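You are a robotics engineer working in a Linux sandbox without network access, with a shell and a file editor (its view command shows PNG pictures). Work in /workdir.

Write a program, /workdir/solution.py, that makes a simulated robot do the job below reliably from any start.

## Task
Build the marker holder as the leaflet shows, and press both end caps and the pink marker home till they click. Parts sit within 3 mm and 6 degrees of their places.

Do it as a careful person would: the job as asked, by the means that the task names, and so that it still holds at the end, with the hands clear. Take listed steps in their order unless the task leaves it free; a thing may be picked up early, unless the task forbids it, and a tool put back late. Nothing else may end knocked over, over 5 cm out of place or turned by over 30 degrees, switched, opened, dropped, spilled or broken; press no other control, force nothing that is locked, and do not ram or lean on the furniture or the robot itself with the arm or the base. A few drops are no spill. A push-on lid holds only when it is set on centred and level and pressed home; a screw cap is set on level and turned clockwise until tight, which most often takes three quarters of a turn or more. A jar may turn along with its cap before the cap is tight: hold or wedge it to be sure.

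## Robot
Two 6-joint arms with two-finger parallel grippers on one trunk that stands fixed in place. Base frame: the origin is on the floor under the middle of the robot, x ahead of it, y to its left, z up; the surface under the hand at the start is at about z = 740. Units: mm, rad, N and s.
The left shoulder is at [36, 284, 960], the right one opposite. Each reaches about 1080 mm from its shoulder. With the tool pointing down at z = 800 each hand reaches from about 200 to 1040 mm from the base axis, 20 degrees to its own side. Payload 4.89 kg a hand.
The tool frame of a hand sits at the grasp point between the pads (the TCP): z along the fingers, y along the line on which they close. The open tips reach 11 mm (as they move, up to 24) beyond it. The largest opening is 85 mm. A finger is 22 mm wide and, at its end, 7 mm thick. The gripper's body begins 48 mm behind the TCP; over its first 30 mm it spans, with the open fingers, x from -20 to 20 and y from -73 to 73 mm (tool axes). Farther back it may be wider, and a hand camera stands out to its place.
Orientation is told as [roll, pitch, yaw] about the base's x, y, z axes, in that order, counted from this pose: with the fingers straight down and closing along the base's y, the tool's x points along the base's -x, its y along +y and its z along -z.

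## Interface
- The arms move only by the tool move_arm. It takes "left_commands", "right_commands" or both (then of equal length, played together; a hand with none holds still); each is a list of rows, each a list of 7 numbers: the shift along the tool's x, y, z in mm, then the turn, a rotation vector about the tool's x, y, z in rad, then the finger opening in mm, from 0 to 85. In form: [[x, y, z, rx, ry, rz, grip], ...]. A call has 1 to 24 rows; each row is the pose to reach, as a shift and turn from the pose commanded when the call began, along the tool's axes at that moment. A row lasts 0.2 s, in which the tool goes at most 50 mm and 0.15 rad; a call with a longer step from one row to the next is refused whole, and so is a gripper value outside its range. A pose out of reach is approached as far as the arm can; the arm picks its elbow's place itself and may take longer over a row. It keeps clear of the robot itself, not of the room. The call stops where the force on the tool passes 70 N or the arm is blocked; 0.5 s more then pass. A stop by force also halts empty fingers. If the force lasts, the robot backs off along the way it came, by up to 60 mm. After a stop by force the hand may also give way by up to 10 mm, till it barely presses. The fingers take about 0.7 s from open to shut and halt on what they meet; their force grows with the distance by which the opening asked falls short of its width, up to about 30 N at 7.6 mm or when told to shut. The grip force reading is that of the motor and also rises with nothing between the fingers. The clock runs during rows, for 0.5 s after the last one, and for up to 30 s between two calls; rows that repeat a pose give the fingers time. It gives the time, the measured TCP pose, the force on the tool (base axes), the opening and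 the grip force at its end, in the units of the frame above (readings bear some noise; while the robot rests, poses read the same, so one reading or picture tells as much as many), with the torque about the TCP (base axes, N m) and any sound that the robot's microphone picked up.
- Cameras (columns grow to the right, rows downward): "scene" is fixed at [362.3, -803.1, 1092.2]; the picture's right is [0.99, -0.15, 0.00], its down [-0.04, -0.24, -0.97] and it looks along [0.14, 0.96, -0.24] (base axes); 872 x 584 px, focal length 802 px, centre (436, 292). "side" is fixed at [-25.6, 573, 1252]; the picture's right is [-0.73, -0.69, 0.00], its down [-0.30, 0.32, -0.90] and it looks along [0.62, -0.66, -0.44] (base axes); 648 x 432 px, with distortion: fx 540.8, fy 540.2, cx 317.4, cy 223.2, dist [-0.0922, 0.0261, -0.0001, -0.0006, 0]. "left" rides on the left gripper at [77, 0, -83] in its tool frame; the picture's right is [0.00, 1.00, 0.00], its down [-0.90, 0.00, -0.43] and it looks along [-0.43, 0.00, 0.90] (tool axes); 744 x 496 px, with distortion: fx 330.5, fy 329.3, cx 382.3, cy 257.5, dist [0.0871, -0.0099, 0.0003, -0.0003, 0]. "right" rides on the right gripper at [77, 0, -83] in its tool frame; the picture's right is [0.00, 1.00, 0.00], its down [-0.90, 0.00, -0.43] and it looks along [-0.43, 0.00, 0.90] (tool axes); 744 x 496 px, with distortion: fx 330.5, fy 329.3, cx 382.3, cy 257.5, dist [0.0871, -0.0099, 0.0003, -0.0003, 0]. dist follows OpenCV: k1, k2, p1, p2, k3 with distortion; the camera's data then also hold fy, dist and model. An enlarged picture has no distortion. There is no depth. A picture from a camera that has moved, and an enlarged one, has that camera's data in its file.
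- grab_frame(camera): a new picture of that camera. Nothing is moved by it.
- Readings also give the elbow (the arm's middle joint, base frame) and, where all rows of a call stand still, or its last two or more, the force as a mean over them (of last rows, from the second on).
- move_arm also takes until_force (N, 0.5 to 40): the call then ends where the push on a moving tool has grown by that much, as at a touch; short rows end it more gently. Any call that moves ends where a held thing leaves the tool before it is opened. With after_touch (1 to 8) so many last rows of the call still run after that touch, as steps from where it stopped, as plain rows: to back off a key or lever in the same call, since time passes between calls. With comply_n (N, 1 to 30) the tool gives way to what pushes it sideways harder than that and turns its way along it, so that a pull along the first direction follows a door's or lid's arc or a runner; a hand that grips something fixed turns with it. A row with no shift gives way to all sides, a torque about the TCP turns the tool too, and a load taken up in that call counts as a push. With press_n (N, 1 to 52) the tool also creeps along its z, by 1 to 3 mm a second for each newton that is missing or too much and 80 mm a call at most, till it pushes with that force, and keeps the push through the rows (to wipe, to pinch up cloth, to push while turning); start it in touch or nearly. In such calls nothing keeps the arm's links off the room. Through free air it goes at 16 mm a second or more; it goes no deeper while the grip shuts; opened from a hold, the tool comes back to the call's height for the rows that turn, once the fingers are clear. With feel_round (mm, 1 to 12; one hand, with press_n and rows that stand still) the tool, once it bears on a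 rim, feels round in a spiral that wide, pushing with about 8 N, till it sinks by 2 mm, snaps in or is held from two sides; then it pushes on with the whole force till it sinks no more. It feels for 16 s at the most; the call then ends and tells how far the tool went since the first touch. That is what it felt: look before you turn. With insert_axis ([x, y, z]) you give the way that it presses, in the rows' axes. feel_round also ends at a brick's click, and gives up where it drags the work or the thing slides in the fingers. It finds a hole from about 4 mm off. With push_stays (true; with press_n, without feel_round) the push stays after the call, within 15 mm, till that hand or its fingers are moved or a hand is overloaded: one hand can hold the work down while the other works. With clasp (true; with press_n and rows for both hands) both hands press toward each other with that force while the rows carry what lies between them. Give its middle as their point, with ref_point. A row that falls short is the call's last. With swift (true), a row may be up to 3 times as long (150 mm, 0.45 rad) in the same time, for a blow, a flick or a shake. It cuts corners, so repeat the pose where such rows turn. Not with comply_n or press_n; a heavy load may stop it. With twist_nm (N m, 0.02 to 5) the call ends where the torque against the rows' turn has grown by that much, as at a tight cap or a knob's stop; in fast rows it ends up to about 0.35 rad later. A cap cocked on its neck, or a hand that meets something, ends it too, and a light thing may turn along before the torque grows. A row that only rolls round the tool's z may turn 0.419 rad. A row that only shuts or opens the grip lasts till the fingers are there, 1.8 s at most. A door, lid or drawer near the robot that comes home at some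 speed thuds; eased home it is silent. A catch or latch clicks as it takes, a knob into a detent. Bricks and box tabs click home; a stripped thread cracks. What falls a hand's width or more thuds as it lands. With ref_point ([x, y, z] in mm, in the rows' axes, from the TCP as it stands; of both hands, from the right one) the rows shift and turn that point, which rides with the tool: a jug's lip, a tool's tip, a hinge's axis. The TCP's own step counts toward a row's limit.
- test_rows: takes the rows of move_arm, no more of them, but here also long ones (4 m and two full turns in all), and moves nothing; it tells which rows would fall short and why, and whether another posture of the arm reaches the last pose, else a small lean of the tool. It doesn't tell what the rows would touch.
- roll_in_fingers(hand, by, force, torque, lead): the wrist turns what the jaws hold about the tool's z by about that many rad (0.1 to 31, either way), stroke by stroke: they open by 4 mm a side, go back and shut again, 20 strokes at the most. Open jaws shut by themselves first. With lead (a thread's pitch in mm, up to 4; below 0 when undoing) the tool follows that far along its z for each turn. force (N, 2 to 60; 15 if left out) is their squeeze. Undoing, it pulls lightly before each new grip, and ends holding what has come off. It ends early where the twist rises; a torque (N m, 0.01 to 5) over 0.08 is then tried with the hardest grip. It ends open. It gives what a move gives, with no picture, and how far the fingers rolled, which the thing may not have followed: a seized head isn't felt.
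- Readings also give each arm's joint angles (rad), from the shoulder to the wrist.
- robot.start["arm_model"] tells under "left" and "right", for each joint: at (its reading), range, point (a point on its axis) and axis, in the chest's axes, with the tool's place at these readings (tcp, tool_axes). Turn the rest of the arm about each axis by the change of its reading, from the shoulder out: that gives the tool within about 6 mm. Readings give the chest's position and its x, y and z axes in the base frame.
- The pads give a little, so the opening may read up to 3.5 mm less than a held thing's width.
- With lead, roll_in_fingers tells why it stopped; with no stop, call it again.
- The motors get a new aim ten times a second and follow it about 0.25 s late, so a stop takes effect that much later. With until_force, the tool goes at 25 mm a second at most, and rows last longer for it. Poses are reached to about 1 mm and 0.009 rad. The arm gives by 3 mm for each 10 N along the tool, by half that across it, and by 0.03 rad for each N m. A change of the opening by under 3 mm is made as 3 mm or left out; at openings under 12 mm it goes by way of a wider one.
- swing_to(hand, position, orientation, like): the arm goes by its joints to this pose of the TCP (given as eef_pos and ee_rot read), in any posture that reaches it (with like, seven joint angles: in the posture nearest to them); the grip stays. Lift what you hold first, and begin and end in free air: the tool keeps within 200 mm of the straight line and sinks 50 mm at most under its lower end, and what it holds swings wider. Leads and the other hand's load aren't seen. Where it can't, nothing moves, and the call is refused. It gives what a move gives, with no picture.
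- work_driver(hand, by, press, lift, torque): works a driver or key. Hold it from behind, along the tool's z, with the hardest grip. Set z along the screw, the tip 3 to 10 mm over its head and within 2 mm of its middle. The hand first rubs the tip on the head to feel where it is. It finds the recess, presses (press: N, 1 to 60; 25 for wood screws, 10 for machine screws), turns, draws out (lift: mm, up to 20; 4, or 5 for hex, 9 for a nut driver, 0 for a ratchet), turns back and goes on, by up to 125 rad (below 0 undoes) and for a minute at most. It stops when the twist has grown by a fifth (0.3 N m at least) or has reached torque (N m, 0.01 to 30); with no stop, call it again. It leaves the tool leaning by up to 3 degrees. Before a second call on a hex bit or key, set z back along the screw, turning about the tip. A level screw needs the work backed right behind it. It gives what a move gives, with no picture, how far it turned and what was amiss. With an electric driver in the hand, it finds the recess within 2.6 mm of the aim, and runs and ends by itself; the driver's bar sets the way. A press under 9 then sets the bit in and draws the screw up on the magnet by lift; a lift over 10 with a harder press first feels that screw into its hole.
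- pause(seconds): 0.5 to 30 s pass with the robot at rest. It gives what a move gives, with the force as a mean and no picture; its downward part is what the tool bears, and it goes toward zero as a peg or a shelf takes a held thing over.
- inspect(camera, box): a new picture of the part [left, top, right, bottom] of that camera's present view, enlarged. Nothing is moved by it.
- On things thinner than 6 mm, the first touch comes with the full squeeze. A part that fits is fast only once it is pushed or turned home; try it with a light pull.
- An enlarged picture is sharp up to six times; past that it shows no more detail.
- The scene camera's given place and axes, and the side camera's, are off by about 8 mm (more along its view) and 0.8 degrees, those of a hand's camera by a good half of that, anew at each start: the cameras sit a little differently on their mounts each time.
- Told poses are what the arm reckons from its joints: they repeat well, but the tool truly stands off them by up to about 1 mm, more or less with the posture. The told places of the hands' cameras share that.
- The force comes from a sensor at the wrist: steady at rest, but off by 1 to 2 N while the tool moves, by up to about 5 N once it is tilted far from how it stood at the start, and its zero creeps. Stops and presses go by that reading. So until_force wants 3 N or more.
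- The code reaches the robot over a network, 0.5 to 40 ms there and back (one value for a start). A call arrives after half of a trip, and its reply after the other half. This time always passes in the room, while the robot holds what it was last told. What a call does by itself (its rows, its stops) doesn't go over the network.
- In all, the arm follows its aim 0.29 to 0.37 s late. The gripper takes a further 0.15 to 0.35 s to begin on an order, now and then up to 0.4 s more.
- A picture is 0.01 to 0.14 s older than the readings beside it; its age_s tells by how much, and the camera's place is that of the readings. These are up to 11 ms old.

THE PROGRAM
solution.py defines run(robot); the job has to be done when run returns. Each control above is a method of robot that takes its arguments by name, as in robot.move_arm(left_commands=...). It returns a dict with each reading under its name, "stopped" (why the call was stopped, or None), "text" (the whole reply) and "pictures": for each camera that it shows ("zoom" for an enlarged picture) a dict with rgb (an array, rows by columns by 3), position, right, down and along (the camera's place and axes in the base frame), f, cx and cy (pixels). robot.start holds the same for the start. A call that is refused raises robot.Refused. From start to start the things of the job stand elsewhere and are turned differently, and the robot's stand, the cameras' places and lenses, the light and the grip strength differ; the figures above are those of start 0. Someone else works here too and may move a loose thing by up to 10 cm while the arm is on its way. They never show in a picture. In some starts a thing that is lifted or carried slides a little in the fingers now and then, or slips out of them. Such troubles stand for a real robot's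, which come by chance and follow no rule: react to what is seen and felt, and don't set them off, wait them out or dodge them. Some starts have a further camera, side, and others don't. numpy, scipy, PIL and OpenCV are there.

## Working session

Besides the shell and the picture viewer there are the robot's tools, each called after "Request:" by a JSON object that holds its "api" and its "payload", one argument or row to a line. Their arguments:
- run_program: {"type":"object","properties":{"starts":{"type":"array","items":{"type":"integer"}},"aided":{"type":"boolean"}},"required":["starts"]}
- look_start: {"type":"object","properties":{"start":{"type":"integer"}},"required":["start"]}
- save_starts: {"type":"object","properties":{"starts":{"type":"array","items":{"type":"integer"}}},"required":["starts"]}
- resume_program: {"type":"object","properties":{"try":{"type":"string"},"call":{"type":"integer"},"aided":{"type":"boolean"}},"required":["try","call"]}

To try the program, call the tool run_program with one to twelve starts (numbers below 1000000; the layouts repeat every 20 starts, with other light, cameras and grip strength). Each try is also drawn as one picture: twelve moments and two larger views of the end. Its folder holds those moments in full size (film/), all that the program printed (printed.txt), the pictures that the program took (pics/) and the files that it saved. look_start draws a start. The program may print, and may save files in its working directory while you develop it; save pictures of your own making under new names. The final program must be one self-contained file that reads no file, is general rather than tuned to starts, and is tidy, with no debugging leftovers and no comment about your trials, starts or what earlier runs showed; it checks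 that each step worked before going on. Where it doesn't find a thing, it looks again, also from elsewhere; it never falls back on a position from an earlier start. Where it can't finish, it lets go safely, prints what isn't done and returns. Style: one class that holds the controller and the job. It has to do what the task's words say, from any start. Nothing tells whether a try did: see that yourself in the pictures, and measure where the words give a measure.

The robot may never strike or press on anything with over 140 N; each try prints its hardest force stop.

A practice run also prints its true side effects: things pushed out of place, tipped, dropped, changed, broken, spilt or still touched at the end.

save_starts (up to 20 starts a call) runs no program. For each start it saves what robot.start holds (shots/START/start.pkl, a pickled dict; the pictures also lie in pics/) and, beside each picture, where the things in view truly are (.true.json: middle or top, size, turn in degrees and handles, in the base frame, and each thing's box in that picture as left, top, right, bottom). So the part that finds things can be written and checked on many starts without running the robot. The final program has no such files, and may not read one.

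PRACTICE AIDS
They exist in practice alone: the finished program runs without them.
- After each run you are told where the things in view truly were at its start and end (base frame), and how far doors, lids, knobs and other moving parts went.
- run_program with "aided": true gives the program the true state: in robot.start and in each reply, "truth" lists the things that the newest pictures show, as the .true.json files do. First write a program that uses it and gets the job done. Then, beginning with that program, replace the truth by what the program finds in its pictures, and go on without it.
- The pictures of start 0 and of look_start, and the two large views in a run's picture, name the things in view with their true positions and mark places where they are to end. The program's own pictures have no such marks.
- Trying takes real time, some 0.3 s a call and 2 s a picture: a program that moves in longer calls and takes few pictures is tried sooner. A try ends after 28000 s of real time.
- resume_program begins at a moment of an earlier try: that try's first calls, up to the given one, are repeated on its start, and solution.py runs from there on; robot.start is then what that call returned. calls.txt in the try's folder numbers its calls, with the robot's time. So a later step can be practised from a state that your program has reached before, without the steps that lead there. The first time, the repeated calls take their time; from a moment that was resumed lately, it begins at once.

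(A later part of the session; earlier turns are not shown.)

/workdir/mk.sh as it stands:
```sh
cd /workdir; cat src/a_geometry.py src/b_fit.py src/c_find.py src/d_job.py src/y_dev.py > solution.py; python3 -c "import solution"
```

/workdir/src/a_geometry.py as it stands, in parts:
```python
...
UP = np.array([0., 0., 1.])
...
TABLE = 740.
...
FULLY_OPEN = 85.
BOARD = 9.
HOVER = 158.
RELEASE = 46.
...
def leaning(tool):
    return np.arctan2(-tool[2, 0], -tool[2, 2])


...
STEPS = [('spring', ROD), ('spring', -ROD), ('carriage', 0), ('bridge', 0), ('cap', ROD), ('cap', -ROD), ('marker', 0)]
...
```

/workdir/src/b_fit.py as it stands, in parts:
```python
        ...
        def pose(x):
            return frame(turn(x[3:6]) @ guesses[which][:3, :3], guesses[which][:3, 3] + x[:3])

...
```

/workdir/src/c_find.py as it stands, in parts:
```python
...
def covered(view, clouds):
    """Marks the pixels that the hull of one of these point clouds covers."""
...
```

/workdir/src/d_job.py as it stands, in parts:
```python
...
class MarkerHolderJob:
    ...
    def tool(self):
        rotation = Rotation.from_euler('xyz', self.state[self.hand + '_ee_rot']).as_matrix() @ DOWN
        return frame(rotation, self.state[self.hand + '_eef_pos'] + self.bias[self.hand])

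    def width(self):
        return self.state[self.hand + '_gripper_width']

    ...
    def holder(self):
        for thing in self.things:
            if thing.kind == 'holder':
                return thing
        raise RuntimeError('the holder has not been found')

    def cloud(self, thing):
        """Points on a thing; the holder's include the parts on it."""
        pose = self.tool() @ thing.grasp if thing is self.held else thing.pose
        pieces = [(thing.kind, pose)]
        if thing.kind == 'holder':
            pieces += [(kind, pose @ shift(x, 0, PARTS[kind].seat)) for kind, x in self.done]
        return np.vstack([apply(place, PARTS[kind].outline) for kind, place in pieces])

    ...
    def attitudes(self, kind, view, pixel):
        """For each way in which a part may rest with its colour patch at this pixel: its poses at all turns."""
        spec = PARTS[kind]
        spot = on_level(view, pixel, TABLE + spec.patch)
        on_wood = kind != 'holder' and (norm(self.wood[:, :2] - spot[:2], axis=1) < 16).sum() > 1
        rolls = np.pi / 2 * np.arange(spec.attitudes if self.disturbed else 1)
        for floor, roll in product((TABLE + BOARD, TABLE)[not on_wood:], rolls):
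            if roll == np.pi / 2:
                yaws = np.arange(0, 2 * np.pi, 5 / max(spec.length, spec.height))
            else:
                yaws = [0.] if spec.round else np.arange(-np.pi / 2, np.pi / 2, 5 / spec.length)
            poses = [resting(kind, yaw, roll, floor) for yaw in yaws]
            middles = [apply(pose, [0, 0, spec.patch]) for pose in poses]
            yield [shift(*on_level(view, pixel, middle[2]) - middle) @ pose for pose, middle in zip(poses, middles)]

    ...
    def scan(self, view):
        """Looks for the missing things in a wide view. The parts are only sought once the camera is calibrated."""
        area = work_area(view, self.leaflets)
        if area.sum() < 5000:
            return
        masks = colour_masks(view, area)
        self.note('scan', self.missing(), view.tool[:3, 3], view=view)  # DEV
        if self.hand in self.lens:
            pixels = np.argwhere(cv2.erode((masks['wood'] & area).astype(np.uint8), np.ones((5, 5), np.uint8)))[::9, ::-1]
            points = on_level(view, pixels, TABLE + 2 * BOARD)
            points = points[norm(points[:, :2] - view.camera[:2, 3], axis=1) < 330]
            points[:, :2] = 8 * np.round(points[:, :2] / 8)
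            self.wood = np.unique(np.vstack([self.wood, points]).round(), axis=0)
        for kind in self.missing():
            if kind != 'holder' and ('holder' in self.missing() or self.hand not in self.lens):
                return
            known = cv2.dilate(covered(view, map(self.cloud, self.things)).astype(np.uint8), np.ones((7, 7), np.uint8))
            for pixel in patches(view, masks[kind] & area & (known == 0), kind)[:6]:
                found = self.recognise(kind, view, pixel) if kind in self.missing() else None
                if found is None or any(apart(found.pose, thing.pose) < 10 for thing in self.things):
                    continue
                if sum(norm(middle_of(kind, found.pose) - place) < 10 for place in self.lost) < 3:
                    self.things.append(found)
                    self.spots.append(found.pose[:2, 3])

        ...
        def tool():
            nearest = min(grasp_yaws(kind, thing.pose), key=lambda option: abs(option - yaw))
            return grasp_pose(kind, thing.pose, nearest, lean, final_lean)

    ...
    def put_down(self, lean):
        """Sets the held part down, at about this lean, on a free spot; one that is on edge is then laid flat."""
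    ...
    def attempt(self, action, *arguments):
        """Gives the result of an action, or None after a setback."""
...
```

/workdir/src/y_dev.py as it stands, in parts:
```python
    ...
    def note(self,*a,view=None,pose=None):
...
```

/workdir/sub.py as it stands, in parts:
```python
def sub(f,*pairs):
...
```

```bash
cd /workdir; cat src/b_fit.py src/c_find.py src/x_drop.py src/y_dev.py
```

```text
# ---------------------------------------------------------------- fitting shapes to pictures

def project(view, points):
    return view.f * points[..., :2] / np.maximum(points[..., 2:], 1) + view.centre


def sample(image, pixels):
    return cv2.remap(image, pixels.astype(np.float32), None, cv2.INTER_LINEAR)


def inside(view, pixels, border=2):
    return ((pixels > border) & (pixels < np.array(view.rgb.shape[1::-1]) - 1 - border)).all(-1)


def behind_solids(points, eye, solids):
    """Which points the solids hide from eye."""
    hidden = np.zeros(len(points), bool)
    ray = eye - points
    length = norm(ray, axis=1)
    ray /= length[:, None]
    rise = np.where(np.abs(ray[:, 2]) < 1e-3, 1e-3, ray[:, 2])
    for x, y, bottom, top, a, b, r in solids:
        ends = np.array([[bottom], [top]]) - points[:, 2]
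        near, far = np.maximum((ends / rise).min(0), .7), np.minimum((ends / rise).max(0), length)
        closest = -((points[:, :2] - [x, y]) * ray[:, :2]).sum(1) / np.maximum((ray[:, :2] ** 2).sum(1), 1e-6)
        span = (a + 1) / np.maximum(norm(ray[:, :2], axis=1), 1e-3)
        near, far = np.maximum(near, closest - span), np.minimum(far, closest + span)
        along = near + (far - near) * np.linspace(0, 1, 15)[:, None]
        q = np.abs(points[:, :2] + along[..., None] * ray[:, :2] - [x, y]) - [a - r, b - r]
        depth = r - norm(np.maximum(q, 0), axis=-1) - np.minimum(q.max(-1), 0)
        hidden |= (near < far) & (depth.max(0) > .15)
    return hidden


def behind_boxes(points, eye, boxes):
    ray = (points - eye)[:, None] + 1e-9
    low, high = (boxes[:, :3] - boxes[:, 3:] - eye) / ray, (boxes[:, :3] + boxes[:, 3:] - eye) / ray
    near, far = np.minimum(low, high).max(-1), np.maximum(low, high).min(-1)
    return ((near < far) & (near > .1) & (near < .995)).any(1)


def visible_edges(view, shape, pose):
    """The edges of a shape, at this pose in the camera's frame, that neither it nor the hand hides."""
    eye = inv(pose)[:3, 3]
    edges, solids = shape(eye)
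    edges = edges[~behind_solids(edges[:, :3], eye, solids)]
    return edges[~behind_boxes(apply(view.mount @ pose, edges[:, :3]), view.mount[:3, 3], view.boxes)]


def edge_pixels(view, pose, edges):
    """Pixels, outward normals in the picture and pixels per mm of these edges."""
    points = apply(pose, edges[:, :3])
    pixels = project(view, points)
    tangent = project(view, apply(pose, edges[:, :3] + .1 * edges[:, 3:6])) - pixels
    outward = project(view, apply(pose, edges[:, :3] + .1 * edges[:, 6:9])) - pixels
    normal = tangent[:, ::-1] * [1, -1] / (norm(tangent, axis=1)[:, None] + 1e-9)
    return pixels, normal * np.where((outward * normal).sum(1) < 0, -1, 1)[:, None], view.f / points[:, 2]


def match_edges(view, pose, edges, reach):
    """Looks up to reach mm to both sides of each edge point for the picture's edge."""
    pixels, normal, scale = edge_pixels(view, pose, edges)
    reach = max(reach, 2.5 / np.median(scale))
    steps = np.linspace(-reach, reach, 2 * int(np.clip(1.5 * reach * np.median(scale), 4, 60)) + 1)
    line = pixels[:, None] + normal[:, None] * (steps * scale[:, None])[..., None]
    change = sample(view.tone, line + 1.2 * normal[:, None]) - sample(view.tone, line - 1.2 * normal[:, None])
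    strength = np.sqrt((change ** 2).mean(2)) * (change.sum(2) * edges[:, 9:] >= 0)
    peaks = strength[:, 1:-1] * (strength[:, 1:-1] >= strength[:, :-2]) * (strength[:, 1:-1] > strength[:, 2:])
    row, best = np.arange(len(edges)), (peaks * np.exp(-.7 * (steps[1:-1] / reach) ** 2)).argmax(1) + 1
    before, peak, after = (strength[row, best + k] for k in (-1, 0, 1))
    fraction = np.clip(.5 * (before - after) / np.minimum(before - 2 * peak + after, -1e-9), -1, 1)
    found = pixels + normal * ((steps[best] + fraction * (steps[1] - steps[0])) * scale)[:, None]
    weight = np.clip((peaks[row, best - 1] - .025) / .1, 0, 1)
    seen = inside(view, pixels)
    return SimpleNamespace(points=edges[seen, :3], pixels=found[seen], normal=normal[seen], scale=scale[seen],
                           weight=(weight * inside(view, line).all(1))[seen])


def fit(views, shape, place, prior, sigma, start=None, reaches=(2, 1.2, .7, .5)):
    """Finds the parameters x for which the shape at place(x, index) lies on the edges of each view.

    Gives x and, for each view, the share of the shape's visible edges that were found there.
    """
    prior, sigma = np.array(prior, float), np.array(sigma, float)
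    x, unit = np.array(prior if start is None else start, float), np.eye(len(prior))
    for reach in reaches:
        visible = [visible_edges(view, shape, place(x, i)) for i, view in enumerate(views)]
        if min(map(len, visible)) < 8:
            return x, np.zeros(len(views))
        matches = [match_edges(view, place(x, i), visible[i], reach) for i, view in enumerate(views)]

        def misfit(x):
            return np.concatenate([((project(view, apply(place(x, i), m.points)) - m.pixels) * m.normal).sum(1) / m.scale
                                   for i, (view, m) in enumerate(zip(views, matches))])

        error, trust = misfit(x), np.concatenate([m.weight for m in matches])
        slope = np.array([(misfit(x + 1e-3 * sigma * axis) - error) * 1e3 for axis in unit])
        step = np.zeros(len(x))
        for _ in range(6):
            weighted = slope * 4 * trust / (1 + ((error + step @ slope) / max(reach / 4, .12)) ** 2)
            step = -np.linalg.solve(weighted @ slope.T + unit, weighted @ error + (x - prior) / sigma)
        x = x + step * sigma
    hits = np.split(trust * (np.abs(error + step @ slope) < .3), np.cumsum([len(m.weight) for m in matches])[:-1])
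    return x, np.array([hit.sum() / max(len(hit), .6 * len(edges)) for hit, edges in zip(hits, visible)])


def best_start(view, shape, poses, offsets):
    """Tries the shape at each pose with each offset, all in the camera's frame. Gives (score, pose, offset) indices."""
    ranked = []
    for index, pose in enumerate(poses):
        edges = visible_edges(view, shape, pose)
        if len(edges) < 8:
            continue
        edges = edges[::1 + len(edges) // 160]
        _, normal, scale = edge_pixels(view, pose, edges)
        spread = normal * max(.7 * np.median(scale), 1.2)
        pixels = project(view, apply(pose, edges[:, :3]) + offsets[:, None])
        change = sample(view.tone, pixels + spread) - sample(view.tone, pixels - spread)
        strength = np.sqrt((change ** 2).mean(2)) * (change.sum(2) * edges[:, 9] >= 0) * inside(view, pixels, 8)
        score = np.minimum(strength, .3).mean(1)
        ranked.append((score.max(), index, score.argmax()))
    return sorted(ranked, reverse=True)


def grid(reach, step=1.):
    steps = np.arange(-reach, reach + step / 2, step)
    return np.stack(np.meshgrid(steps, steps), -1).reshape(-1, 2)


def locate(views, shape, guesses, reach, depth=.3, tilt=1e-5):
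    """Fits a resting shape within reach mm of one of the guessed poses. Gives the poorest match and the pose.

    All views share the coarse fit. As the arm errs a little with its posture, the first alone sets the fine place.
    """
    cameras, offsets = [inv(view.camera) for view in views], grid(reach, max(1., reach / 14))
    ranked = best_start(views[0], shape, [cameras[0] @ guess for guess in guesses], offsets @ cameras[0][:3, :2].T)
    sigma = [3, 3, depth, tilt, tilt, .1 if len(guesses) > 1 else 1e-5] + [1e-5] * 3
    coarse = (6, 5, 4) * (tilt > .01) + (3,) * (len(views) > 1) + (2, 1.2)
    results = [(0., guesses[0])]
    for _, which, where in ranked[:3] + [(0, len(guesses) // 2, len(offsets) // 2)] * (len(views) > 1):
        def pose(x):
            return frame(turn(x[3:6]) @ guesses[which][:3, :3], guesses[which][:3, 3] + x[:3])

        def place(x, i):
            return cameras[i] @ shift(*x[6 + 3 * i:9 + 3 * i]) @ pose(x)

        x = prior = np.r_[offsets[where], np.zeros(4 + 3 * len(views))]
        for slack, reaches in ((1e-5, coarse), (.4, (.9, .7, .5))):
            x, match = fit(views, shape, place, prior, sigma + [slack] * 3 * (len(views) - 1), x, reaches)
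        results.append((match.min(), pose(x)))
    return max(results, key=lambda result: result[0])


# ---------------------------------------------------------------- finding things in wide pictures

def rays(view, pixels):
    return np.concatenate([(pixels - view.centre) / view.f, np.ones_like(pixels[..., :1])], -1) @ view.camera[:3, :3].T


def on_level(view, pixels, z):
    """Where the rays through these pixels meet the level z."""
    ray = rays(view, np.asarray(pixels, float))
    return view.camera[:3, 3] + ray * (z - view.camera[2, 3]) / np.minimum(ray[..., 2:], -.05)


def covered(view, clouds):
    """Marks the pixels that the hull of one of these point clouds covers."""
    mask = np.zeros(view.rgb.shape[:2], np.uint8)
    for cloud in clouds:
        points = apply(inv(view.camera), cloud)
        if (points[:, 2] > 20).sum() > 2:
            cv2.fillConvexPoly(mask, cv2.convexHull(project(view, points[points[:, 2] > 20]).astype(np.int32)), 1)
    return mask > 0


def hand_clouds(view):
    return [apply(view.tool, box[:3] + (box[3:] + 3) * CORNERS) for box in view.boxes]


def work_area(view, clouds):
    """Marks the pixels that show the table within the arms' reach, but for those under the hand or these clouds."""
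    height, width = view.rgb.shape[:2]
    x, y, _ = on_level(view, np.mgrid[:width, :height].T, TABLE).transpose(2, 0, 1)
    free = (x > 130) & (x < 1120) & (np.abs(y) < 480) & (view.rgb.max(2) > 0)
    free &= ~covered(view, clouds + hand_clouds(view))
    return cv2.erode(free.astype(np.uint8), np.ones((5, 5), np.uint8)) > 0


def colour_masks(view, area):
    """For each kind of thing, the pixels that have its colour, reckoned against the light table top within area."""
    tone = cv2.GaussianBlur(np.log(view.rgb.astype(np.float32) + 4), (0, 0), .8)
    colours = tone[area][::7]
    tone -= np.median(colours[colours.min(1) > np.percentile(colours.min(1), 90) - .4], 0)
    light, red, blue = tone.mean(2), tone[..., 0] - tone[..., 1], tone[..., 2] - tone[..., 1]
    plain, grey = np.hypot(red, blue) < .22, np.hypot(red, blue) < .35
    levels = np.clip(light * 60 + 160, 0, 255).astype(np.uint8)
    around = cv2.medianBlur(levels, 35).astype(np.float32)
    detail = np.minimum(np.abs(levels - around) / 60, .4) * plain * (around > 115)
    return {'holder': (light < -.7) & grey, 'cap': (light < -.5) & grey, 'carriage': blue - red > .55,
            'bridge': (red > .7) & (blue < .15), 'marker': (red > .45) & (blue > .22),
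            'spring': (cv2.GaussianBlur(detail, (0, 0), 1.5) > .14) & plain,
            'wood': (red > .1) & (red < .45) & (blue < -.2)}


def patches(view, mask, kind):
    """The middle pixels of the mask's patches whose size suits this kind, the likeliest first."""
    least, usual, most = PARTS[kind].area
    found = []
    for contour in cv2.findContours(mask.astype(np.uint8), cv2.RETR_EXTERNAL, cv2.CHAIN_APPROX_SIMPLE)[0]:
        outline = on_level(view, cv2.convexHull(contour)[:, 0], TABLE + PARTS[kind].patch)[:, :2].astype(np.float32)
        area, (_, sides, _) = cv2.contourArea(outline), cv2.minAreaRect(outline)
        if least < area < most and min(sides) > 6 and max(sides) < 130 + 30 * (kind == 'holder'):
            found.append((abs(np.log(area / usual)), cv2.minEnclosingCircle(contour)[0]))
    return [middle for _, middle in sorted(found)]


def looks_like(view, kind, pose):
    """Whether the picture within a part's outline has that part's colour, or the fine pattern of a spring."""
    within = covered(view, [apply(pose, PARTS[kind].outline)])
    if not within.any() or within.all():
        return False
    shares = {name: mask[within].mean() for name, mask in colour_masks(view, ~within).items()}
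    if kind == 'spring':
        grey, scale = view.tone.mean(2), view.f / norm(pose[:3, 3] - view.camera[:3, 3])
        return shares['cap'] < .9 and np.median(np.abs(grey - cv2.GaussianBlur(grey, (0, 0), 1.5 * scale))[within]) > .045
    return shares[kind] > {'holder': .2, 'cap': .75, 'marker': .2}.get(kind, .55)


def raised_points(first, second):
    """The places of the details above the table that two views from a little apart both show."""
    a, b = (cv2.cvtColor(view.rgb, cv2.COLOR_RGB2GRAY) for view in (first, second))
    start = cv2.goodFeaturesToTrack(a, 1200, .01, 5, mask=(~covered(first, hand_clouds(first))).astype(np.uint8))
    if start is None:
        return np.zeros((0, 3))
    end, found, _ = cv2.calcOpticalFlowPyrLK(a, b, start, None, winSize=(15, 15), maxLevel=4)
    back = cv2.calcOpticalFlowPyrLK(b, a, end, None, winSize=(15, 15), maxLevel=4)[0]
    good = (found[:, 0] > 0) & (norm(back - start, axis=2)[:, 0] < .5)
    u, v = rays(first, start[good, 0]), rays(second, end[good, 0])
    base, normal = second.camera[:3, 3] - first.camera[:3, 3], np.cross(u, v)
    depth = (np.cross(base, v) * normal).sum(1) / np.maximum((normal ** 2).sum(1), 1e-12)
    points = first.camera[:3, 3] + u * depth[:, None]
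    meet = np.abs(normal @ base) < norm(normal, axis=1) * depth / first.f
    return points[meet & (points[:, 2] > TABLE + 20) & (points[:, 2] < TABLE + LEAFLET_HEIGHT)]


def slanting_plane(points, angles):
    """The leaflet's plane that holds most points: its angle, the distance of its foot, and their places along it."""
    bins = np.arange(-400, 1800, 5)
    feet = points[:, :2] @ [np.cos(angles), np.sin(angles)] - LEAFLET_SLANT * (points[:, 2:] - TABLE)
    votes = np.array([np.convolve(np.histogram(column, bins)[0], np.ones(3), 'same') for column in feet.T])
    which, where = np.unravel_index(votes.argmax(), votes.shape)
    angle, foot = angles[which], bins[where] + 2.5
    return angle, foot, np.sort(points[np.abs(feet[:, which] - foot) < 9, :2] @ [-np.sin(angle), np.cos(angle)])


def leaflet_cloud(angle, foot, *ends):
    y, z = (values.ravel() for values in np.meshgrid(np.linspace(*ends, 31), np.linspace(0, LEAFLET_HEIGHT, 19)))
    return apply(upright((0, 0, TABLE), angle), np.c_[foot + LEAFLET_SLANT * z, y, z])


def leaflets(points):
    """Point clouds of the job's leaflet, which holds most of the points, and of the neighbours' on either side."""
    angle, foot, row = slanting_plane(points[points[:, 2] > TABLE + 40], np.radians(np.arange(-30, 31)))
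    if len(row) < 60:
        return []
    start = row[np.argmax(np.searchsorted(row, row + LEAFLET_WIDTH - 20) - np.arange(len(row)))]
    low, high = np.percentile(row[(row >= start) & (row < start + LEAFLET_WIDTH - 20)], (1, 99))
    margin = max(35, LEAFLET_WIDTH - 15 - (high - low))
    clouds = [leaflet_cloud(angle, foot, low - margin, high + margin)]
    x, y, _ = clouds[0][15]
    behind = points[:, 0] - LEAFLET_SLANT * (points[:, 2] - TABLE) - x
    for side in (1, -1):
        beside = (side * (points[:, 1] - y) > 225) & (behind > -60) & (behind < 140) & (points[:, 2] > TABLE + 40)
        _, foot, row = slanting_plane(points[beside], np.zeros(1))
        seen = len(row) > 9 and row[-3] - row[2] > 50
        inner = min(np.percentile(side * row, 5) - 50, 420) if seen else 420
        clouds.append(leaflet_cloud(0, foot if seen else x - 40, side * inner, side * (inner + 500)))
    return clouds




class Dropper(MarkerHolderJob):
    HAZARD=.06
    KINDS=('bridge','cap','marker')
    def __init__(self,robot):
        super().__init__(robot)
        self.rng=np.random.default_rng(int(robot.start['left_eef_pos'][0]*10)+SEED); self.drops={}; self.armed=False
        real=robot; job=self
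        class Wrap:
            Refused=real.Refused; start=real.start
            def __getattr__(s,n): return getattr(real,n)
            def move_arm(s,**kw):
                key=job.hand+'_commands'; rows=kw[key]
                if job.held is not None and job.armed and job.held.kind in job.KINDS and job.drops.get(len(job.done),0)<MAXD and 'until_force' not in kw:
                    for k in range(len(rows)):
                        if norm(rows[k][:3])>3 and job.rng.random()<job.HAZARD:
                            job.drops[len(job.done)]=job.drops.get(len(job.done),0)+1; job.armed=False
                            rows=[list(r) for r in (rows+[rows[-1]]*3)[:min(k+3,24)]]
                            for r in rows[k:]: r[6]=min(job.width()+14,85)
                            real.move_arm(**{key:rows}); r=real.move_arm(**{key:[[0]*7]*2}); r=dict(r)
                            r['stopped']='DROP: the held thing left the tool'; return r
                return real.move_arm(**kw)
        self.robot=Wrap()
    def plan(self,thing,x):
        p=super().plan(thing,x); self.will=p is not None; return p
    def plan_rearranging(self,thing):
        self.will=False; return super().plan_rearranging(thing)
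    def check_held(self):
        v=super().check_held(); self.checks+=1; self.armed=self.will and self.checks<3; return v
    def pick(self,*a):
        self.checks=0; self.armed=False; return super().pick(*a)
    def put_down(self,*a):
        self.will=self.armed=False; return super().put_down(*a)
SEED,MAXD=0,2
def run(robot):
    Dropper(robot).run()

    NAMES={'holder base':'holder','coil spring':'spring','blue carriage':'carriage','red bridge':'bridge','end cap':'cap','pink marker':'marker'}
    def note(self,*a,view=None,pose=None):
        import pickle,re
        np.set_printoptions(precision=2,suppress=True,linewidth=200)
        tag=''
        if view is not None:
            self.count=getattr(self,'count',0)+1; tag='#%d'%self.count
            d={k:v for k,v in vars(view).items() if k not in('tone','rgb')}; d['png']=cv2.imencode('.jpg',view.rgb,[1,97])[1]
            with open('views.pkl','ab') as f: pickle.dump((self.count,a[:2],d,pose,list(self.done)),f)
        line=' '.join(str(round(float(x),2) if isinstance(x,(float,np.floating)) else x) for x in a)
        with open('log.txt','a') as f: print('%.0f'%self.state['time'],re.sub(' +',' ',line).replace('[ ','[').replace(' ]',']'),tag,file=f)
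    def nearest_truth(self,kind,p):
        T=[t for t in self.last_truth or [] if self.NAMES.get(t['name'])==kind]
        return min(T,key=lambda t:norm(t['centre']-p)) if T else None
    def true_grasp(self,view,thing):
        t=self.nearest_truth(thing.kind,view.tool[:3,3])
        return '' if t is None else 'TRUE-mine %s tilt %s'%((apply(inv(view.tool),t['centre'])-apply(thing.grasp,[0,0,PARTS[thing.kind].height/2])).round(1),t['tilt'])
    def true_place(self,kind,pose):
        p=apply(pose,[0,0,PARTS[kind].height/2]); t=self.nearest_truth(kind,p)
        if self.last_truth is None: return ''
        return 'TRUE none' if t is None else 'TRUE-mine %s tilt %s'%((t['centre']-p).round(),t['tilt'])
    def all_truth(self,kind):
        if getattr(self,'last_truth',None) is None: return
        out={}
        for cam in ('scene','side','left','right'):
            try: r=self.robot.grab_frame(camera=cam)
            except self.robot.Refused: continue
            for t in r['truth']:
                if self.NAMES.get(t['name']) in (kind,'holder'): out[t['name'],tuple(t['centre'])]=(t['yaw'],t['tilt'])
        self.note('   truth',' | '.join('%s %s yaw %d tilt %d'%(n.split()[-1],np.array(c).astype(int),*v) for (n,c),v in out.items()))


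def run(robot):
    MarkerHolderJob(robot).run()
```

```bash
cd /workdir; ls runs | tr '\n' ' '; echo; for f in runs/*/log.txt; do if grep -q "left the tool" $f && ! grep -q "DROP" $f; then echo == $f; grep -B3 "left the tool" $f | cut -c1-150; fi; done
```

```text
002_start1 003_start0 004_start0 005_start0 006_start0 007_start0 008_start0 009_start0 011_start1 011_start4 011_start6 012_start1 012_start2 012_start4 012_start6 013_start3 013_start4 014_start0 015_start105 015_start107 015_start108 015_start109 015_start110 015_start111 016_start108 016_start110 016_start112 016_start113 016_start114 017_start100 017_start115 017_start116 017_start117 017_start118 017_start119 018_start100 018_start116 018_start117 018_start119 
== runs/012_start2/log.txt
98 in hand carriage [ 0.12 -0.02 -0.06] [-0.19 -0.77 -0.42] [0.91] 26.0 #25
100    TRUE middle in tool [-1.   0.4 19.5] tilt 0 mine [-0.  0. 19.] 
100 in hand carriage [-0.02  0.01  0.06] [-0.03 -0.55 -0.09] [0.93] 26.0 #26
102 FAIL the left hand did not get through: stopped in row 5 (left hand): the held thing left the tool; the commanded pose is now the measured one t 1
== runs/013_start3/log.txt
271 measure bridge [646.67 -42.81 740.] [0.12 -0.05 0.13] 0.94 #143
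274 measure bridge [646.58 -42.85 740.09] [-0.1 -0.05 0.09] 0.9 #144
276 in hand bridge [0.01 0.09 0.05] [0. -2.5 1.12] [0.91] 27.9 TRUE-mine [1.5 -0.2 -0.1] tilt 0 #145
280  stopped stopped in row 8 (left hand): the held thing left the tool; the commanded pose is now the [637.2 -106.5 923.7] 
== runs/013_start4/log.txt
264 measure bridge [863.26 -136.37 740.09] [-0.07 -0.06 0.17] 0.93 #216
267 measure bridge [863.22 -136.41 740.23] [-0.03 -0.04 0.14] 0.89 #217
269 in hand bridge [-0.14 -0.04 0.09] [0.08 -5.04 2.43] [0.84] 28.1 TRUE-mine [-0.5 -1.4 -0.] tilt 0 #218
270  stopped stopped in row 5 (right hand): the held thing left the tool; the commanded pose is now the [861.06 -134.98 806.98] 
== runs/015_start105/log.txt
158 measure carriage [470.89 110.95 740.39] [-0.06 -0.13 0.28] 0.99 #51
160 measure carriage [470.91 110.99 740.37] [0.02 0.03 -0.03] 0.98 #52
162 in hand carriage [-0.15 -0.17 0.1] [-0.4 -2.03 -1.04] [0.95] 26.0 TRUE-mine [-0.1 -0.9 0.2] tilt 0 #53
164  stopped stopped in row 5 (left hand): the held thing left the tool; the commanded pose is now the [470.96 110.69 811.22] 
== runs/016_start110/log.txt
72 measure spring [480.59 71.98 739.92] [0.07 1.07 -0.07] 0.56 #34
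75 measure spring [480.62 71.29 739.79] [0.03 -0.68 -0.13] 0.5 #35
79 in hand spring [-0. 0.32 -0.05] [-0.01 -0.05 0.] [0.79] 12.8 TRUE-mine [-1.2 0.5 -0.4] tilt 0 #36
84  stopped stopped in row 10 (left hand): the held thing left the tool; the commanded pose is now the [469.6 -11.08 942.93] 
```

```bash
cd /workdir; cat mk.sh mkd.sh; cat > src/x_drop2.py <<'EOF'


class Dropper(MarkerHolderJob):
    """practice only: carries each kind towards the holder, lets it fall on the way, and recovers it"""
    def __init__(self,robot):
        super().__init__(robot)
        self.rng=np.random.default_rng(int(robot.start['left_eef_pos'][0]*10)+SEED); self.armed=False; self.left=0
        real=robot; job=self
        class Wrap:
            Refused=real.Refused; start=real.start
            def __getattr__(s,n): return getattr(real,n)
            def move_arm(s,**kw):
                key=job.hand+'_commands'; rows=kw[key]
                if job.held is not None and job.armed:
                    job.armed=False
                    k=int(job.rng.uniform(.25,.7)*len(rows))
                    rows=[list(r) for r in (rows+[rows[-1]]*3)[:min(k+3,24)]]
                    for r in rows[k:]: r[6]=min(job.width()+14,85)
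                    real.move_arm(**{key:rows}); r=real.move_arm(**{key:[[0]*7]*2}); r=dict(r)
                    r['stopped']='DROP: the held thing left the tool'; return r
                return real.move_arm(**kw)
        self.robot=Wrap()
    def line_up(self,x):
        if self.left:
            self.left-=1; self.armed=True
            return super().line_up(x)
        self.note('RECOVERED',self.held.kind)
        self.put_down(leaning(self.tool())); self.finished=True
    def insert(self):
        pass
    def sits(self,kind,x):
        return False
    def run(self):
        self.attempt(self.survey)
        for kind,n in PLAN:
            self.left,self.finished=n,False
            x=dict(STEPS)[kind]
            for k in range(10*n+4):
                self.attempt(self.advance,kind,x)
                if self.finished: break
            else:
                self.note('GAVE UP',kind); break
        any(self.attempt(self.withdraw) for _ in range(3))
        self.note('END',0)
SEED=0
PLAN=[('bridge',2),('cap',2),('marker',3)]
def run(robot):
    Dropper(robot).run()
EOF
cat > mk2.sh <<'EOF'
cat src/a_geometry.py src/b_fit.py src/c_find.py src/d_job.py src/y_dev.py src/x_drop2.py > solution.py
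EOF
python3 - <<'EOF'
from sub import sub
sub('src/d_job.py',
"""        on_wood = kind != 'holder' and (norm(self.wood[:, :2] - spot[:2], axis=1) < 16).sum() > 1
        rolls = np.pi / 2 * np.arange(spec.attitudes if self.disturbed else 1)
        for floor, roll in product((TABLE + BOARD, TABLE)[not on_wood:], rolls):
""",
"""        floors = [TABLE]
        if kind != 'holder' and (norm(self.wood[:, :2] - spot[:2], axis=1) < 16).sum() > 1:
            floors.insert(0, TABLE + BOARD)
        if kind != 'holder' and self.disturbed and norm(self.holder.pose[:2, 3] - spot[:2]) < 62:
            floors.insert(0, TABLE + DISC)
        for floor, roll in product(floors, np.pi / 2 * np.arange(spec.attitudes if self.disturbed else 1)):
""",
"""            known = cv2.dilate(covered(view, map(self.cloud, self.things)).astype(np.uint8), np.ones((7, 7), np.uint8))
""",
"""            alike = [self.cloud(thing) for thing in self.things if kind in ('holder', 'cap', 'spring')]
            known = cv2.dilate(covered(view, alike).astype(np.uint8), np.ones((7, 7), np.uint8))
""")
sub('src/a_geometry.py', "BOARD = 9.\n", "BOARD, DISC = 9., 13.\n")
EOF
sh mk2.sh; python3 -c "import solution"
```

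```text
cd /workdir; cat src/a_geometry.py src/b_fit.py src/c_find.py src/d_job.py src/y_dev.py > solution.py; python3 -c "import solution"
cd /workdir; sh mk.sh; cat src/x_drop.py >> solution.py; python3 -c "import solution"
```

Request:
{"api": "run_program", "payload": {
  "starts": [120,121,122,123,124,126],
  "aided": true
}}

```text
start 120: the program ran to its end; ended at 481 s after 489 calls; force stops 0; side effects: pn bridge was dropped, not set down; picture: runs/019_start120/film.png
truly, at the start (base frame, mm): holder base middle [550.0, -17.0, 806.0], turned 113.0 degrees; coil spring middle [454.0, 73.0, 758.0], turned 29.0 degrees; coil spring middle [390.0, 106.0, 758.0], turned 61.0 degrees; blue carriage middle [489.0, 246.0, 752.0], turned -96.0 degrees; red bridge middle [603.0, -181.0, 745.0], turned -6.0 degrees; end cap middle [370.0, 62.0, 747.0], turned -17.0 degrees; end cap middle [569.0, -120.0, 747.0], turned 96.0 degrees; pink marker middle [590.0, 113.0, 808.0], turned -103.0 degrees; peg board middle [601.0, 161.0, 757.0], turned -103.0 degrees; sensor amplifier middle [598.0, -335.0, 748.0], turned -10.0 degrees; brown mailer left inner wall middle [444.0, -358.0, 741.0], turned to -0.0 degrees (shut 90.0, open 0.0); brown mailer left wall top middle [444.0, -389.0, 741.0], turned to -0.0 degrees (shut 90.0, open 0.0); holder leaflet middle [821.0, 51.0, 873.0], turned -81.0 degrees; brown mailer left back ear middle [517.0, -432.0, 741.0], turned to 0.0 degrees (shut 90.0, open 0.0); brown mailer left lid wing middle [593.0, -436.0, 741.0], turned to 0.0 degrees (shut 90.0, open 0.0); brown mailer left outer wall middle [444.0, -420.0, 741.0], turned to -0.0 degrees (shut 90.0, open 0.0)
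truly, at the end (base frame, mm): holder base middle [550.0, -17.0, 806.0], turned 113.0 degrees; coil spring middle [454.0, 73.0, 758.0], turned 29.0 degrees; coil spring middle [390.0, 106.0, 758.0], turned 61.0 degrees; blue carriage middle [489.0, 246.0, 752.0], turned -96.0 degrees; red bridge middle [602.0, -71.0, 745.0], turned 52.0 degrees; end cap middle [370.0, 62.0, 747.0], turned -17.0 degrees; end cap middle [561.0, -147.0, 747.0], turned 86.0 degrees; pink marker middle [590.0, 113.0, 808.0], turned -103.0 degrees; pinion middle [448.0, 560.0, 755.0], turned -90.0 degrees; brown mailer front wall middle [369.0, -530.0, 741.0], turned to 0.0 degrees (shut 90.0, open 0.0); brown mailer middle [444.0, -530.0, 741.0], turned -90.0 degrees; brown mailer left front ear middle [371.0, -432.0, 741.0], turned to -0.0 degrees (shut 90.0, open 0.0); brown mailer right front ear middle [371.0, -628.0, 741.0], turned to -0.0 degrees (shut 90.0, open 0.0); brown mailer left outer wall middle [444.0, -420.0, 741.0], turned to -0.0 degrees (shut 90.0, open 0.0); brown mailer right outer wall middle [444.0, -640.0, 741.0], turned to -0.0 degrees (shut 90.0, open 0.0); brown mailer back wall middle [519.0, -530.0, 741.0], turned to -0.0 degrees (shut 90.0, open 0.0)
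truly, parts that move: brown mailer left inner wall turns from 90 (shut) to 0 (open) degrees: -0 at the start, -0 to -0 on the way, -0 at the end; brown mailer left wall top turns from 90 (shut) to 0 (open) degrees: -0 at the start, -0 to -0 on the way, -0 at the end; brown mailer left back ear turns from 90 (shut) to 0 (open) degrees: 0 at the start, 0 to 0 on the way, 0 at the end; brown mailer left lid wing turns from 90 (shut) to 0 (open) degrees: 0 at the start, 0 to 0 on the way, 0 at the end; brown mailer left outer wall turns from 90 (shut) to 0 (open) degrees: -0 at the start, -0 to -0 on the way, -0 at the end; brown mailer right outer wall turns from 90 (shut) to 0 (open) degrees: -0 at the start, -0 to -0 on the way, -0 at the end; brown mailer back wall turns from 90 (shut) to 0 (open) degrees: -0 at the start, -0 to -0 on the way, -0 at the end; brown mailer right back ear turns from 90 (shut) to 0 (open) degrees: 0 at the start, 0 to 0 on the way, 0 at the end

start 121: the program ran to its end; ended at 783 s after 801 calls; force stops 0; side effects: pn bridge was dropped, not set down; picture: runs/019_start121/film.png
truly, at the start (base frame, mm): holder base middle [482.0, -158.0, 806.0], turned -38.0 degrees; coil spring middle [524.0, 27.0, 758.0], turned 90.0 degrees; coil spring middle [533.0, 165.0, 758.0], turned 11.0 degrees; blue carriage middle [287.0, -22.0, 752.0], turned 106.0 degrees; red bridge middle [356.0, -242.0, 745.0], turned 83.0 degrees; end cap middle [393.0, -334.0, 747.0], turned 73.0 degrees; end cap middle [307.0, -311.0, 747.0], turned -172.0 degrees; pink marker middle [443.0, -9.0, 808.0], turned -99.0 degrees; sensor amplifier middle [498.0, -485.0, 748.0], turned -10.0 degrees; holder leaflet middle [700.0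, -155.0, 873.0], turned -85.0 degrees; brown mailer left inner wall middle [344.0, -508.0, 741.0], turned to -0.0 degrees (shut 90.0, open 0.0); brown mailer left back ear middle [417.0, -582.0, 741.0], turned to 0.0 degrees (shut 90.0, open 0.0); brown mailer left lid wing middle [494.0, -586.0, 741.0], turned to 0.0 degrees (shut 90.0, open 0.0); brown mailer left wall top middle [344.0, -539.0, 741.0], turned to -0.0 degrees (shut 90.0, open 0.0); brown mailer left outer wall middle [344.0, -570.0, 741.0], turned to -0.0 degrees (shut 90.0, open 0.0); peg board middle [451.0, 39.0, 757.0], turned -99.0 degrees
truly, at the end (base frame, mm): holder base middle [482.0, -158.0, 806.0], turned -38.0 degrees; coil spring middle [569.0, 28.0, 746.0], turned 87.0 degrees; coil spring middle [533.0, 165.0, 758.0], turned 11.0 degrees; blue carriage middle [287.0, -22.0, 752.0], turned 106.0 degrees; red bridge middle [299.0, -160.0, 745.0], turned 180.0 degrees; end cap middle [363.0, -643.0, 749.0], turned 174.0 degrees; end cap middle [581.0, -24.0, 747.0], turned 1.0 degrees; pink marker middle [544.0, -8.0, 749.0], turned 4.0 degrees; gripper body middle [437.0, 550.0, 770.0], turned -90.0 degrees; brown mailer left inner wall middle [344.0, -508.0, 741.0], turned to 0.0 degrees (shut 90.0, open 0.0); brown mailer left wall top middle [344.0, -539.0, 741.0], turned to 0.0 degrees (shut 90.0, open 0.0); brown mailer left outer wall middle [344.0, -570.0, 741.0], turned to -0.0 degrees (shut 90.0, open 0.0); brown mailer left back ear middle [417.0, -582.0, 741.0], turned to -0.0 degrees (shut 90.0, open 0.0); pinion middle [348.0, 410.0, 755.0], turned -90.0 degrees; sensor amplifier middle [498.0, -485.0, 748.0], turned -10.0 degrees; brown mailer left front ear middle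 [271.0, -582.0, 741.0], turned to -0.0 degrees (shut 90.0, open 0.0)
truly, parts that move: brown mailer left inner wall turns from 90 (shut) to 0 (open) degrees: -0 at the start, -0 to -0 on the way, 0 at the end; brown mailer left back ear turns from 90 (shut) to 0 (open) degrees: 0 at the start, 0 to 0 on the way, -0 at the end; brown mailer left lid wing turns from 90 (shut) to 0 (open) degrees: 0 at the start, 0 to 0 on the way, 0 at the end; brown mailer left wall top turns from 90 (shut) to 0 (open) degrees: -0 at the start, -0 to -0 on the way, 0 at the end; brown mailer left outer wall turns from 90 (shut) to 0 (open) degrees: -0 at the start, -0 to -0 on the way, -0 at the end; brown mailer back wall turns from 90 (shut) to 0 (open) degrees: -0 at the start, -0 to -0 on the way, -0 at the end; brown mailer left front ear turns from 90 (shut) to 0 (open) degrees: -0 at the start, -0 to -0 on the way, -0 at the end; brown mailer lid turns from 90 (shut) to 0 (open) degrees: -0 at the start, -0 to -0 on the way, -0 at the end

start 122: the program ran to its end; ended at 366 s after 377 calls; force stops 0; side effects: pn bridge was dropped, not set down; picture: runs/019_start122/film.png
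truly, at the start (base frame, mm): holder base middle [515.0, 39.0, 806.0], turned -65.0 degrees; coil spring middle [352.0, -9.0, 758.0], turned -68.0 degrees; coil spring middle [477.0, 151.0, 758.0], turned 79.0 degrees; blue carriage middle [440.0, 224.0, 752.0], turned -16.0 degrees; red bridge middle [387.0, -110.0, 745.0], turned 177.0 degrees; end cap middle [483.0, -91.0, 747.0], turned 35.0 degrees; end cap middle [456.0, -196.0, 747.0], turned -163.0 degrees; pink marker middle [537.0, 221.0, 808.0], turned -124.0 degrees; peg board middle [564.0, 262.0, 757.0], turned -124.0 degrees; sensor amplifier middle [548.0, -335.0, 748.0], turned -10.0 degrees; scrap tray middle [518.0, 500.0, 754.0], turned -90.0 degrees; holder leaflet middle [724.0, -81.0, 873.0], turned -85.0 degrees; brown mailer left lid wing middle [543.0, -436.0, 741.0], turned to 0.0 degrees (shut 90.0, open 0.0); brown mailer left back ear middle [467.0, -432.0, 741.0], turned to 0.0 degrees (shut 90.0, open 0.0); mailer leaflet middle [797.0, -530.0, 873.0], turned -90.0 degrees; brown mailer left inner wall middle [394.0, -358.0, 741.0], turned to -0.0 degrees (shut 90.0, open 0.0)
truly, at the end (base frame, mm): holder base middle [515.0, 39.0, 806.0], turned -65.0 degrees; coil spring middle [352.0, -9.0, 758.0], turned -68.0 degrees; coil spring middle [477.0, 151.0, 758.0], turned 79.0 degrees; blue carriage middle [440.0, 224.0, 752.0], turned -16.0 degrees; red bridge middle [491.0, -37.0, 745.0], turned -169.0 degrees; end cap middle [483.0, -91.0, 747.0], turned 35.0 degrees; end cap middle [456.0, -196.0, 747.0], turned -163.0 degrees; pink marker middle [537.0, 221.0, 808.0], turned -124.0 degrees; brown mailer middle [394.0, -530.0, 741.0], turned -90.0 degrees; pinion middle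 [398.0, 560.0, 755.0], turned -90.0 degrees; brown mailer front wall middle [320.0, -530.0, 741.0], turned to 0.0 degrees (shut 90.0, open 0.0); brown mailer back wall middle [469.0, -530.0, 741.0], turned to -0.0 degrees (shut 90.0, open 0.0); brown mailer left outer wall middle [394.0, -420.0, 741.0], turned to -0.0 degrees (shut 90.0, open 0.0); brown mailer left front ear middle [321.0, -432.0, 741.0], turned to -0.0 degrees (shut 90.0, open 0.0); brown mailer right outer wall middle [394.0, -640.0, 741.0], turned to -0.0 degrees (shut 90.0, open 0.0); brown mailer right front ear middle [321.0, -628.0, 741.0], turned to -0.0 degrees (shut 90.0, open 0.0)
truly, parts that move: brown mailer left lid wing turns from 90 (shut) to 0 (open) degrees: 0 at the start, 0 to 0 on the way, 0 at the end; brown mailer left back ear turns from 90 (shut) to 0 (open) degrees: 0 at the start, 0 to 0 on the way, 0 at the end; brown mailer left inner wall turns from 90 (shut) to 0 (open) degrees: -0 at the start, -0 to -0 on the way, -0 at the end; brown mailer front wall turns from 90 (shut) to 0 (open) degrees: 0 at the start, 0 to 0 on the way, 0 at the end; brown mailer back wall turns from 90 (shut) to 0 (open) degrees: -0 at the start, -0 to -0 on the way, -0 at the end; brown mailer left outer wall turns from 90 (shut) to 0 (open) degrees: -0 at the start, -0 to -0 on the way, -0 at the end; brown mailer left front ear turns from 90 (shut) to 0 (open) degrees: -0 at the start, -0 to -0 on the way, -0 at the end; brown mailer right outer wall turns from 90 (shut) to 0 (open) degrees: -0 at the start, -0 to -0 on the way, -0 at the end

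start 123: the program ran to its end; ended at 342 s after 367 calls; force stops 0; side effects: pn bridge was dropped, not set down; picture: runs/019_start123/film.png
truly, at the start (base frame, mm): holder base middle [590.0, -213.0, 806.0], turned 39.0 degrees; coil spring middle [635.0, 11.0, 758.0], turned -147.0 degrees; coil spring middle [759.0, 169.0, 767.0], turned -126.0 degrees; blue carriage middle [621.0, 207.0, 752.0], turned 141.0 degrees; red bridge middle [645.0, -43.0, 745.0], turned 169.0 degrees; end cap middle [737.0, -112.0, 747.0], turned -59.0 degrees; end cap middle [722.0, -156.0, 747.0], turned 130.0 degrees; pink marker middle [713.0, 70.0, 808.0], turned -109.0 degrees; sensor amplifier middle [698.0, -385.0, 748.0], turned -10.0 degrees; brown mailer left inner wall middle [544.0, -408.0, 741.0], turned to -0.0 degrees (shut 90.0, open 0.0); brown mailer left wall top middle [544.0, -438.0, 741.0], turned to -0.0 degrees (shut 90.0, open 0.0); brown mailer left back ear middle [617.0, -482.0, 741.0], turned to 0.0 degrees (shut 90.0, open 0.0); brown mailer left outer wall middle [544.0, -470.0, 741.0], turned to -0.0 degrees (shut 90.0, open 0.0); brown mailer left lid wing middle [693.0, -486.0, 741.0], turned to 0.0 degrees (shut 90.0, open 0.0); peg board middle [730.0, 116.0, 757.0], turned -109.0 degrees; brown mailer left front ear middle [471.0, -482.0, 741.0], turned to -0.0 degrees (shut 90.0, open 0.0)
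truly, at the end (base frame, mm): holder base middle [590.0, -213.0, 806.0], turned 39.0 degrees; coil spring middle [635.0, 11.0, 758.0], turned -147.0 degrees; coil spring middle [759.0, 169.0, 767.0], turned -126.0 degrees; blue carriage middle [621.0, 207.0, 752.0], turned 141.0 degrees; red bridge middle [604.0, -126.0, 745.0], turned 174.0 degrees; end cap middle [737.0, -112.0, 747.0], turned -59.0 degrees; end cap middle [722.0, -156.0, 747.0], turned 130.0 degrees; pink marker middle [713.0, 70.0, 808.0], turned -109.0 degrees; brown mailer left front ear middle [471.0, -482.0, 741.0], turned to -0.0 degrees (shut 90.0, open 0.0); brown mailer front wall middle [470.0, -580.0, 741.0], turned to 0.0 degrees (shut 90.0, open 0.0); pinion middle [548.0, 510.0, 755.0], turned -90.0 degrees; brown mailer left outer wall middle [544.0, -470.0, 741.0], turned to -0.0 degrees (shut 90.0, open 0.0); brown mailer middle [544.0, -580.0, 741.0], turned -90.0 degrees; brown mailer left wall top middle [544.0, -438.0, 741.0], turned to -0.0 degrees (shut 90.0, open 0.0); brown mailer right front ear middle [471.0, -678.0, 741.0], turned to -0.0 degrees (shut 90.0, open 0.0); brown mailer left inner wall middle [544.0, -408.0, 741.0], turned to -0.0 degrees (shut 90.0, open 0.0)
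truly, parts that move: brown mailer left inner wall turns from 90 (shut) to 0 (open) degrees: -0 at the start, -0 to -0 on the way, -0 at the end; brown mailer left wall top turns from 90 (shut) to 0 (open) degrees: -0 at the start, -0 to -0 on the way, -0 at the end; brown mailer left back ear turns from 90 (shut) to 0 (open) degrees: 0 at the start, 0 to 0 on the way, 0 at the end; brown mailer left outer wall turns from 90 (shut) to 0 (open) degrees: -0 at the start, -0 to -0 on the way, -0 at the end; brown mailer left lid wing turns from 90 (shut) to 0 (open) degrees: 0 at the start, 0 to 0 on the way, 0 at the end; brown mailer left front ear turns from 90 (shut) to 0 (open) degrees: -0 at the start, -0 to -0 on the way, -0 at the end; brown mailer front wall turns from 90 (shut) to 0 (open) degrees: 0 at the start, 0 to 0 on the way, 0 at the end; brown mailer right front ear turns from 90 (shut) to 0 (open) degrees: -0 at the start, -0 to -0 on the way, -0 at the end

start 124: the program ran to its end; ended at 670 s after 741 calls; force stops 0; side effects: pn bridge was dropped, not set down; picture: runs/019_start124/film.png
truly, at the start (base frame, mm): holder base middle [755.0, 116.0, 806.0], turned -84.0 degrees; coil spring middle [935.0, -99.0, 758.0], turned -85.0 degrees; coil spring middle [818.0, 224.0, 758.0], turned 101.0 degrees; blue carriage middle [755.0, -45.0, 752.0], turned -159.0 degrees; red bridge middle [863.0, -138.0, 745.0], turned -33.0 degrees; end cap middle [921.0, 221.0, 747.0], turned 70.0 degrees; end cap middle [896.0, -225.0, 747.0], turned -62.0 degrees; pink marker middle [868.0, 148.0, 808.0], turned -90.0 degrees; pinion middle [748.0, 510.0, 755.0], turned -90.0 degrees; brown mailer left inner wall middle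 [744.0, -408.0, 741.0], turned to -0.0 degrees (shut 90.0, open 0.0); brown mailer left front ear middle [671.0, -482.0, 741.0], turned to -0.0 degrees (shut 90.0, open 0.0); brown mailer left wall top middle [744.0, -439.0, 741.0], turned to -0.0 degrees (shut 90.0, open 0.0); scrap tray middle [868.0, 450.0, 754.0], turned -90.0 degrees; brown mailer left outer wall middle [744.0, -470.0, 741.0], turned to -0.0 degrees (shut 90.0, open 0.0); peg board middle [868.0, 197.0, 757.0], turned -90.0 degrees; brown mailer left back ear middle [817.0, -482.0, 741.0], turned to 0.0 degrees (shut 90.0, open 0.0)
truly, at the end (base frame, mm): holder base middle [755.0, 116.0, 806.0], turned -84.0 degrees; coil spring middle [935.0, -99.0, 758.0], turned -85.0 degrees; coil spring middle [818.0, 224.0, 758.0], turned 101.0 degrees; blue carriage middle [755.0, -45.0, 752.0], turned -159.0 degrees; red bridge middle [776.0, -30.0, 769.0], turned -41.0 degrees; end cap middle [921.0, 221.0, 747.0], turned 70.0 degrees; end cap middle [896.0, -225.0, 747.0], turned -62.0 degrees; pink marker middle [868.0, 148.0, 808.0], turned -90.0 degrees; brown mailer left front ear middle [671.0, -482.0, 741.0], turned to -0.0 degrees (shut 90.0, open 0.0); brown mailer front wall middle [669.0, -580.0, 741.0], turned to 0.0 degrees (shut 90.0, open 0.0)
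truly, parts that move: brown mailer left inner wall turns from 90 (shut) to 0 (open) degrees: -0 at the start, -0 to -0 on the way, -0 at the end; brown mailer left front ear turns from 90 (shut) to 0 (open) degrees: -0 at the start, -0 to -0 on the way, -0 at the end; brown mailer left wall top turns from 90 (shut) to 0 (open) degrees: -0 at the start, -0 to -0 on the way, -0 at the end; brown mailer left outer wall turns from 90 (shut) to 0 (open) degrees: -0 at the start, -0 to -0 on the way, -0 at the end; brown mailer left back ear turns from 90 (shut) to 0 (open) degrees: 0 at the start, 0 to 0 on the way, 0 at the end; brown mailer front wall turns from 90 (shut) to 0 (open) degrees: 0 at the start, 0 to 0 on the way, 0 at the end; brown mailer left lid wing turns from 90 (shut) to 0 (open) degrees: 0 at the start, 0 to 0 on the way, 0 at the end; brown mailer back wall turns from 90 (shut) to 0 (open) degrees: -0 at the start, -0 to -0 on the way, -0 at the end

start 126: the program ran to its end; ended at 806 s after 727 calls; force stops 0; side effects: none; picture: runs/019_start126/film.png
truly, at the start (base frame, mm): holder base middle [336.0, -82.0, 806.0], turned 25.0 degrees; coil spring middle [484.0, 21.0, 758.0], turned 95.0 degrees; coil spring middle [538.0, 80.0, 758.0], turned 120.0 degrees; blue carriage middle [312.0, 183.0, 752.0], turned -23.0 degrees; red bridge middle [471.0, -28.0, 745.0], turned -16.0 degrees; end cap middle [572.0, 139.0, 747.0], turned -6.0 degrees; end cap middle [462.0, -176.0, 747.0], turned 1.0 degrees; pink marker middle [413.0, 94.0, 808.0], turned -121.0 degrees; mailer leaflet middle [747.0, -580.0, 873.0], turned -90.0 degrees; holder leaflet middle [722.0, 37.0, 873.0], turned -82.0 degrees; sensor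 amplifier middle [498.0, -385.0, 748.0], turned -10.0 degrees; brown mailer left lid wing middle [493.0, -486.0, 741.0], turned to 0.0 degrees (shut 90.0, open 0.0); brown mailer tuck flap middle [564.0, -580.0, 741.0], turned to -0.0 degrees (shut 90.0, open 0.0); brown mailer lid middle [493.0, -580.0, 741.0], turned to -0.0 degrees (shut 90.0, open 0.0); peg board middle [439.0, 136.0, 757.0], turned -121.0 degrees; brown mailer left back ear middle [417.0, -482.0, 741.0], turned to 0.0 degrees (shut 90.0, open 0.0)
truly, at the end (base frame, mm): holder base middle [336.0, -82.0, 806.0], turned 25.0 degrees; coil spring middle [484.0, 21.0, 758.0], turned 95.0 degrees; coil spring middle [538.0, 80.0, 758.0], turned 120.0 degrees; blue carriage middle [312.0, 183.0, 752.0], turned -23.0 degrees; red bridge middle [481.0, -81.0, 745.0], turned -23.0 degrees; end cap middle [572.0, 139.0, 747.0], turned -6.0 degrees; end cap middle [461.0, -181.0, 747.0], turned 4.0 degrees; pink marker middle [387.0, -33.0, 748.0], turned -167.0 degrees; pinion middle [348.0, 510.0, 755.0], turned -90.0 degrees; brown mailer left back ear middle [417.0, -482.0, 741.0], turned to 0.0 degrees (shut 90.0, open 0.0); brown mailer left outer wall middle [344.0, -470.0, 741.0], turned to -0.0 degrees (shut 90.0, open 0.0); brown mailer middle [344.0, -580.0, 741.0], turned -90.0 degrees; brown mailer back wall middle [419.0, -580.0, 741.0], turned to -0.0 degrees (shut 90.0, open 0.0); scrap tray middle [468.0, 450.0, 754.0], turned -90.0 degrees; brown mailer left wall top middle [344.0, -439.0, 741.0], turned to -0.0 degrees (shut 90.0, open 0.0); gripper body middle [437.0, 650.0, 770.0], turned -90.0 degrees
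truly, parts that move: brown mailer left lid wing turns from 90 (shut) to 0 (open) degrees: 0 at the start, 0 to 0 on the way, 0 at the end; brown mailer tuck flap turns from 90 (shut) to 0 (open) degrees: -0 at the start, -0 to -0 on the way, -0 at the end; brown mailer lid turns from 90 (shut) to 0 (open) degrees: -0 at the start, -0 to -0 on the way, -0 at the end; brown mailer left back ear turns from 90 (shut) to 0 (open) degrees: 0 at the start, 0 to 0 on the way, 0 at the end; brown mailer left outer wall turns from 90 (shut) to 0 (open) degrees: -0 at the start, -0 to -0 on the way, -0 at the end; brown mailer back wall turns from 90 (shut) to 0 (open) degrees: -0 at the start, -0 to -0 on the way, -0 at the end; brown mailer left wall top turns from 90 (shut) to 0 (open) degrees: -0 at the start, -0 to -0 on the way, -0 at the end; brown mailer left front ear turns from 90 (shut) to 0 (open) degrees: -0 at the start, -0 to -0 on the way, -0 at the end
```

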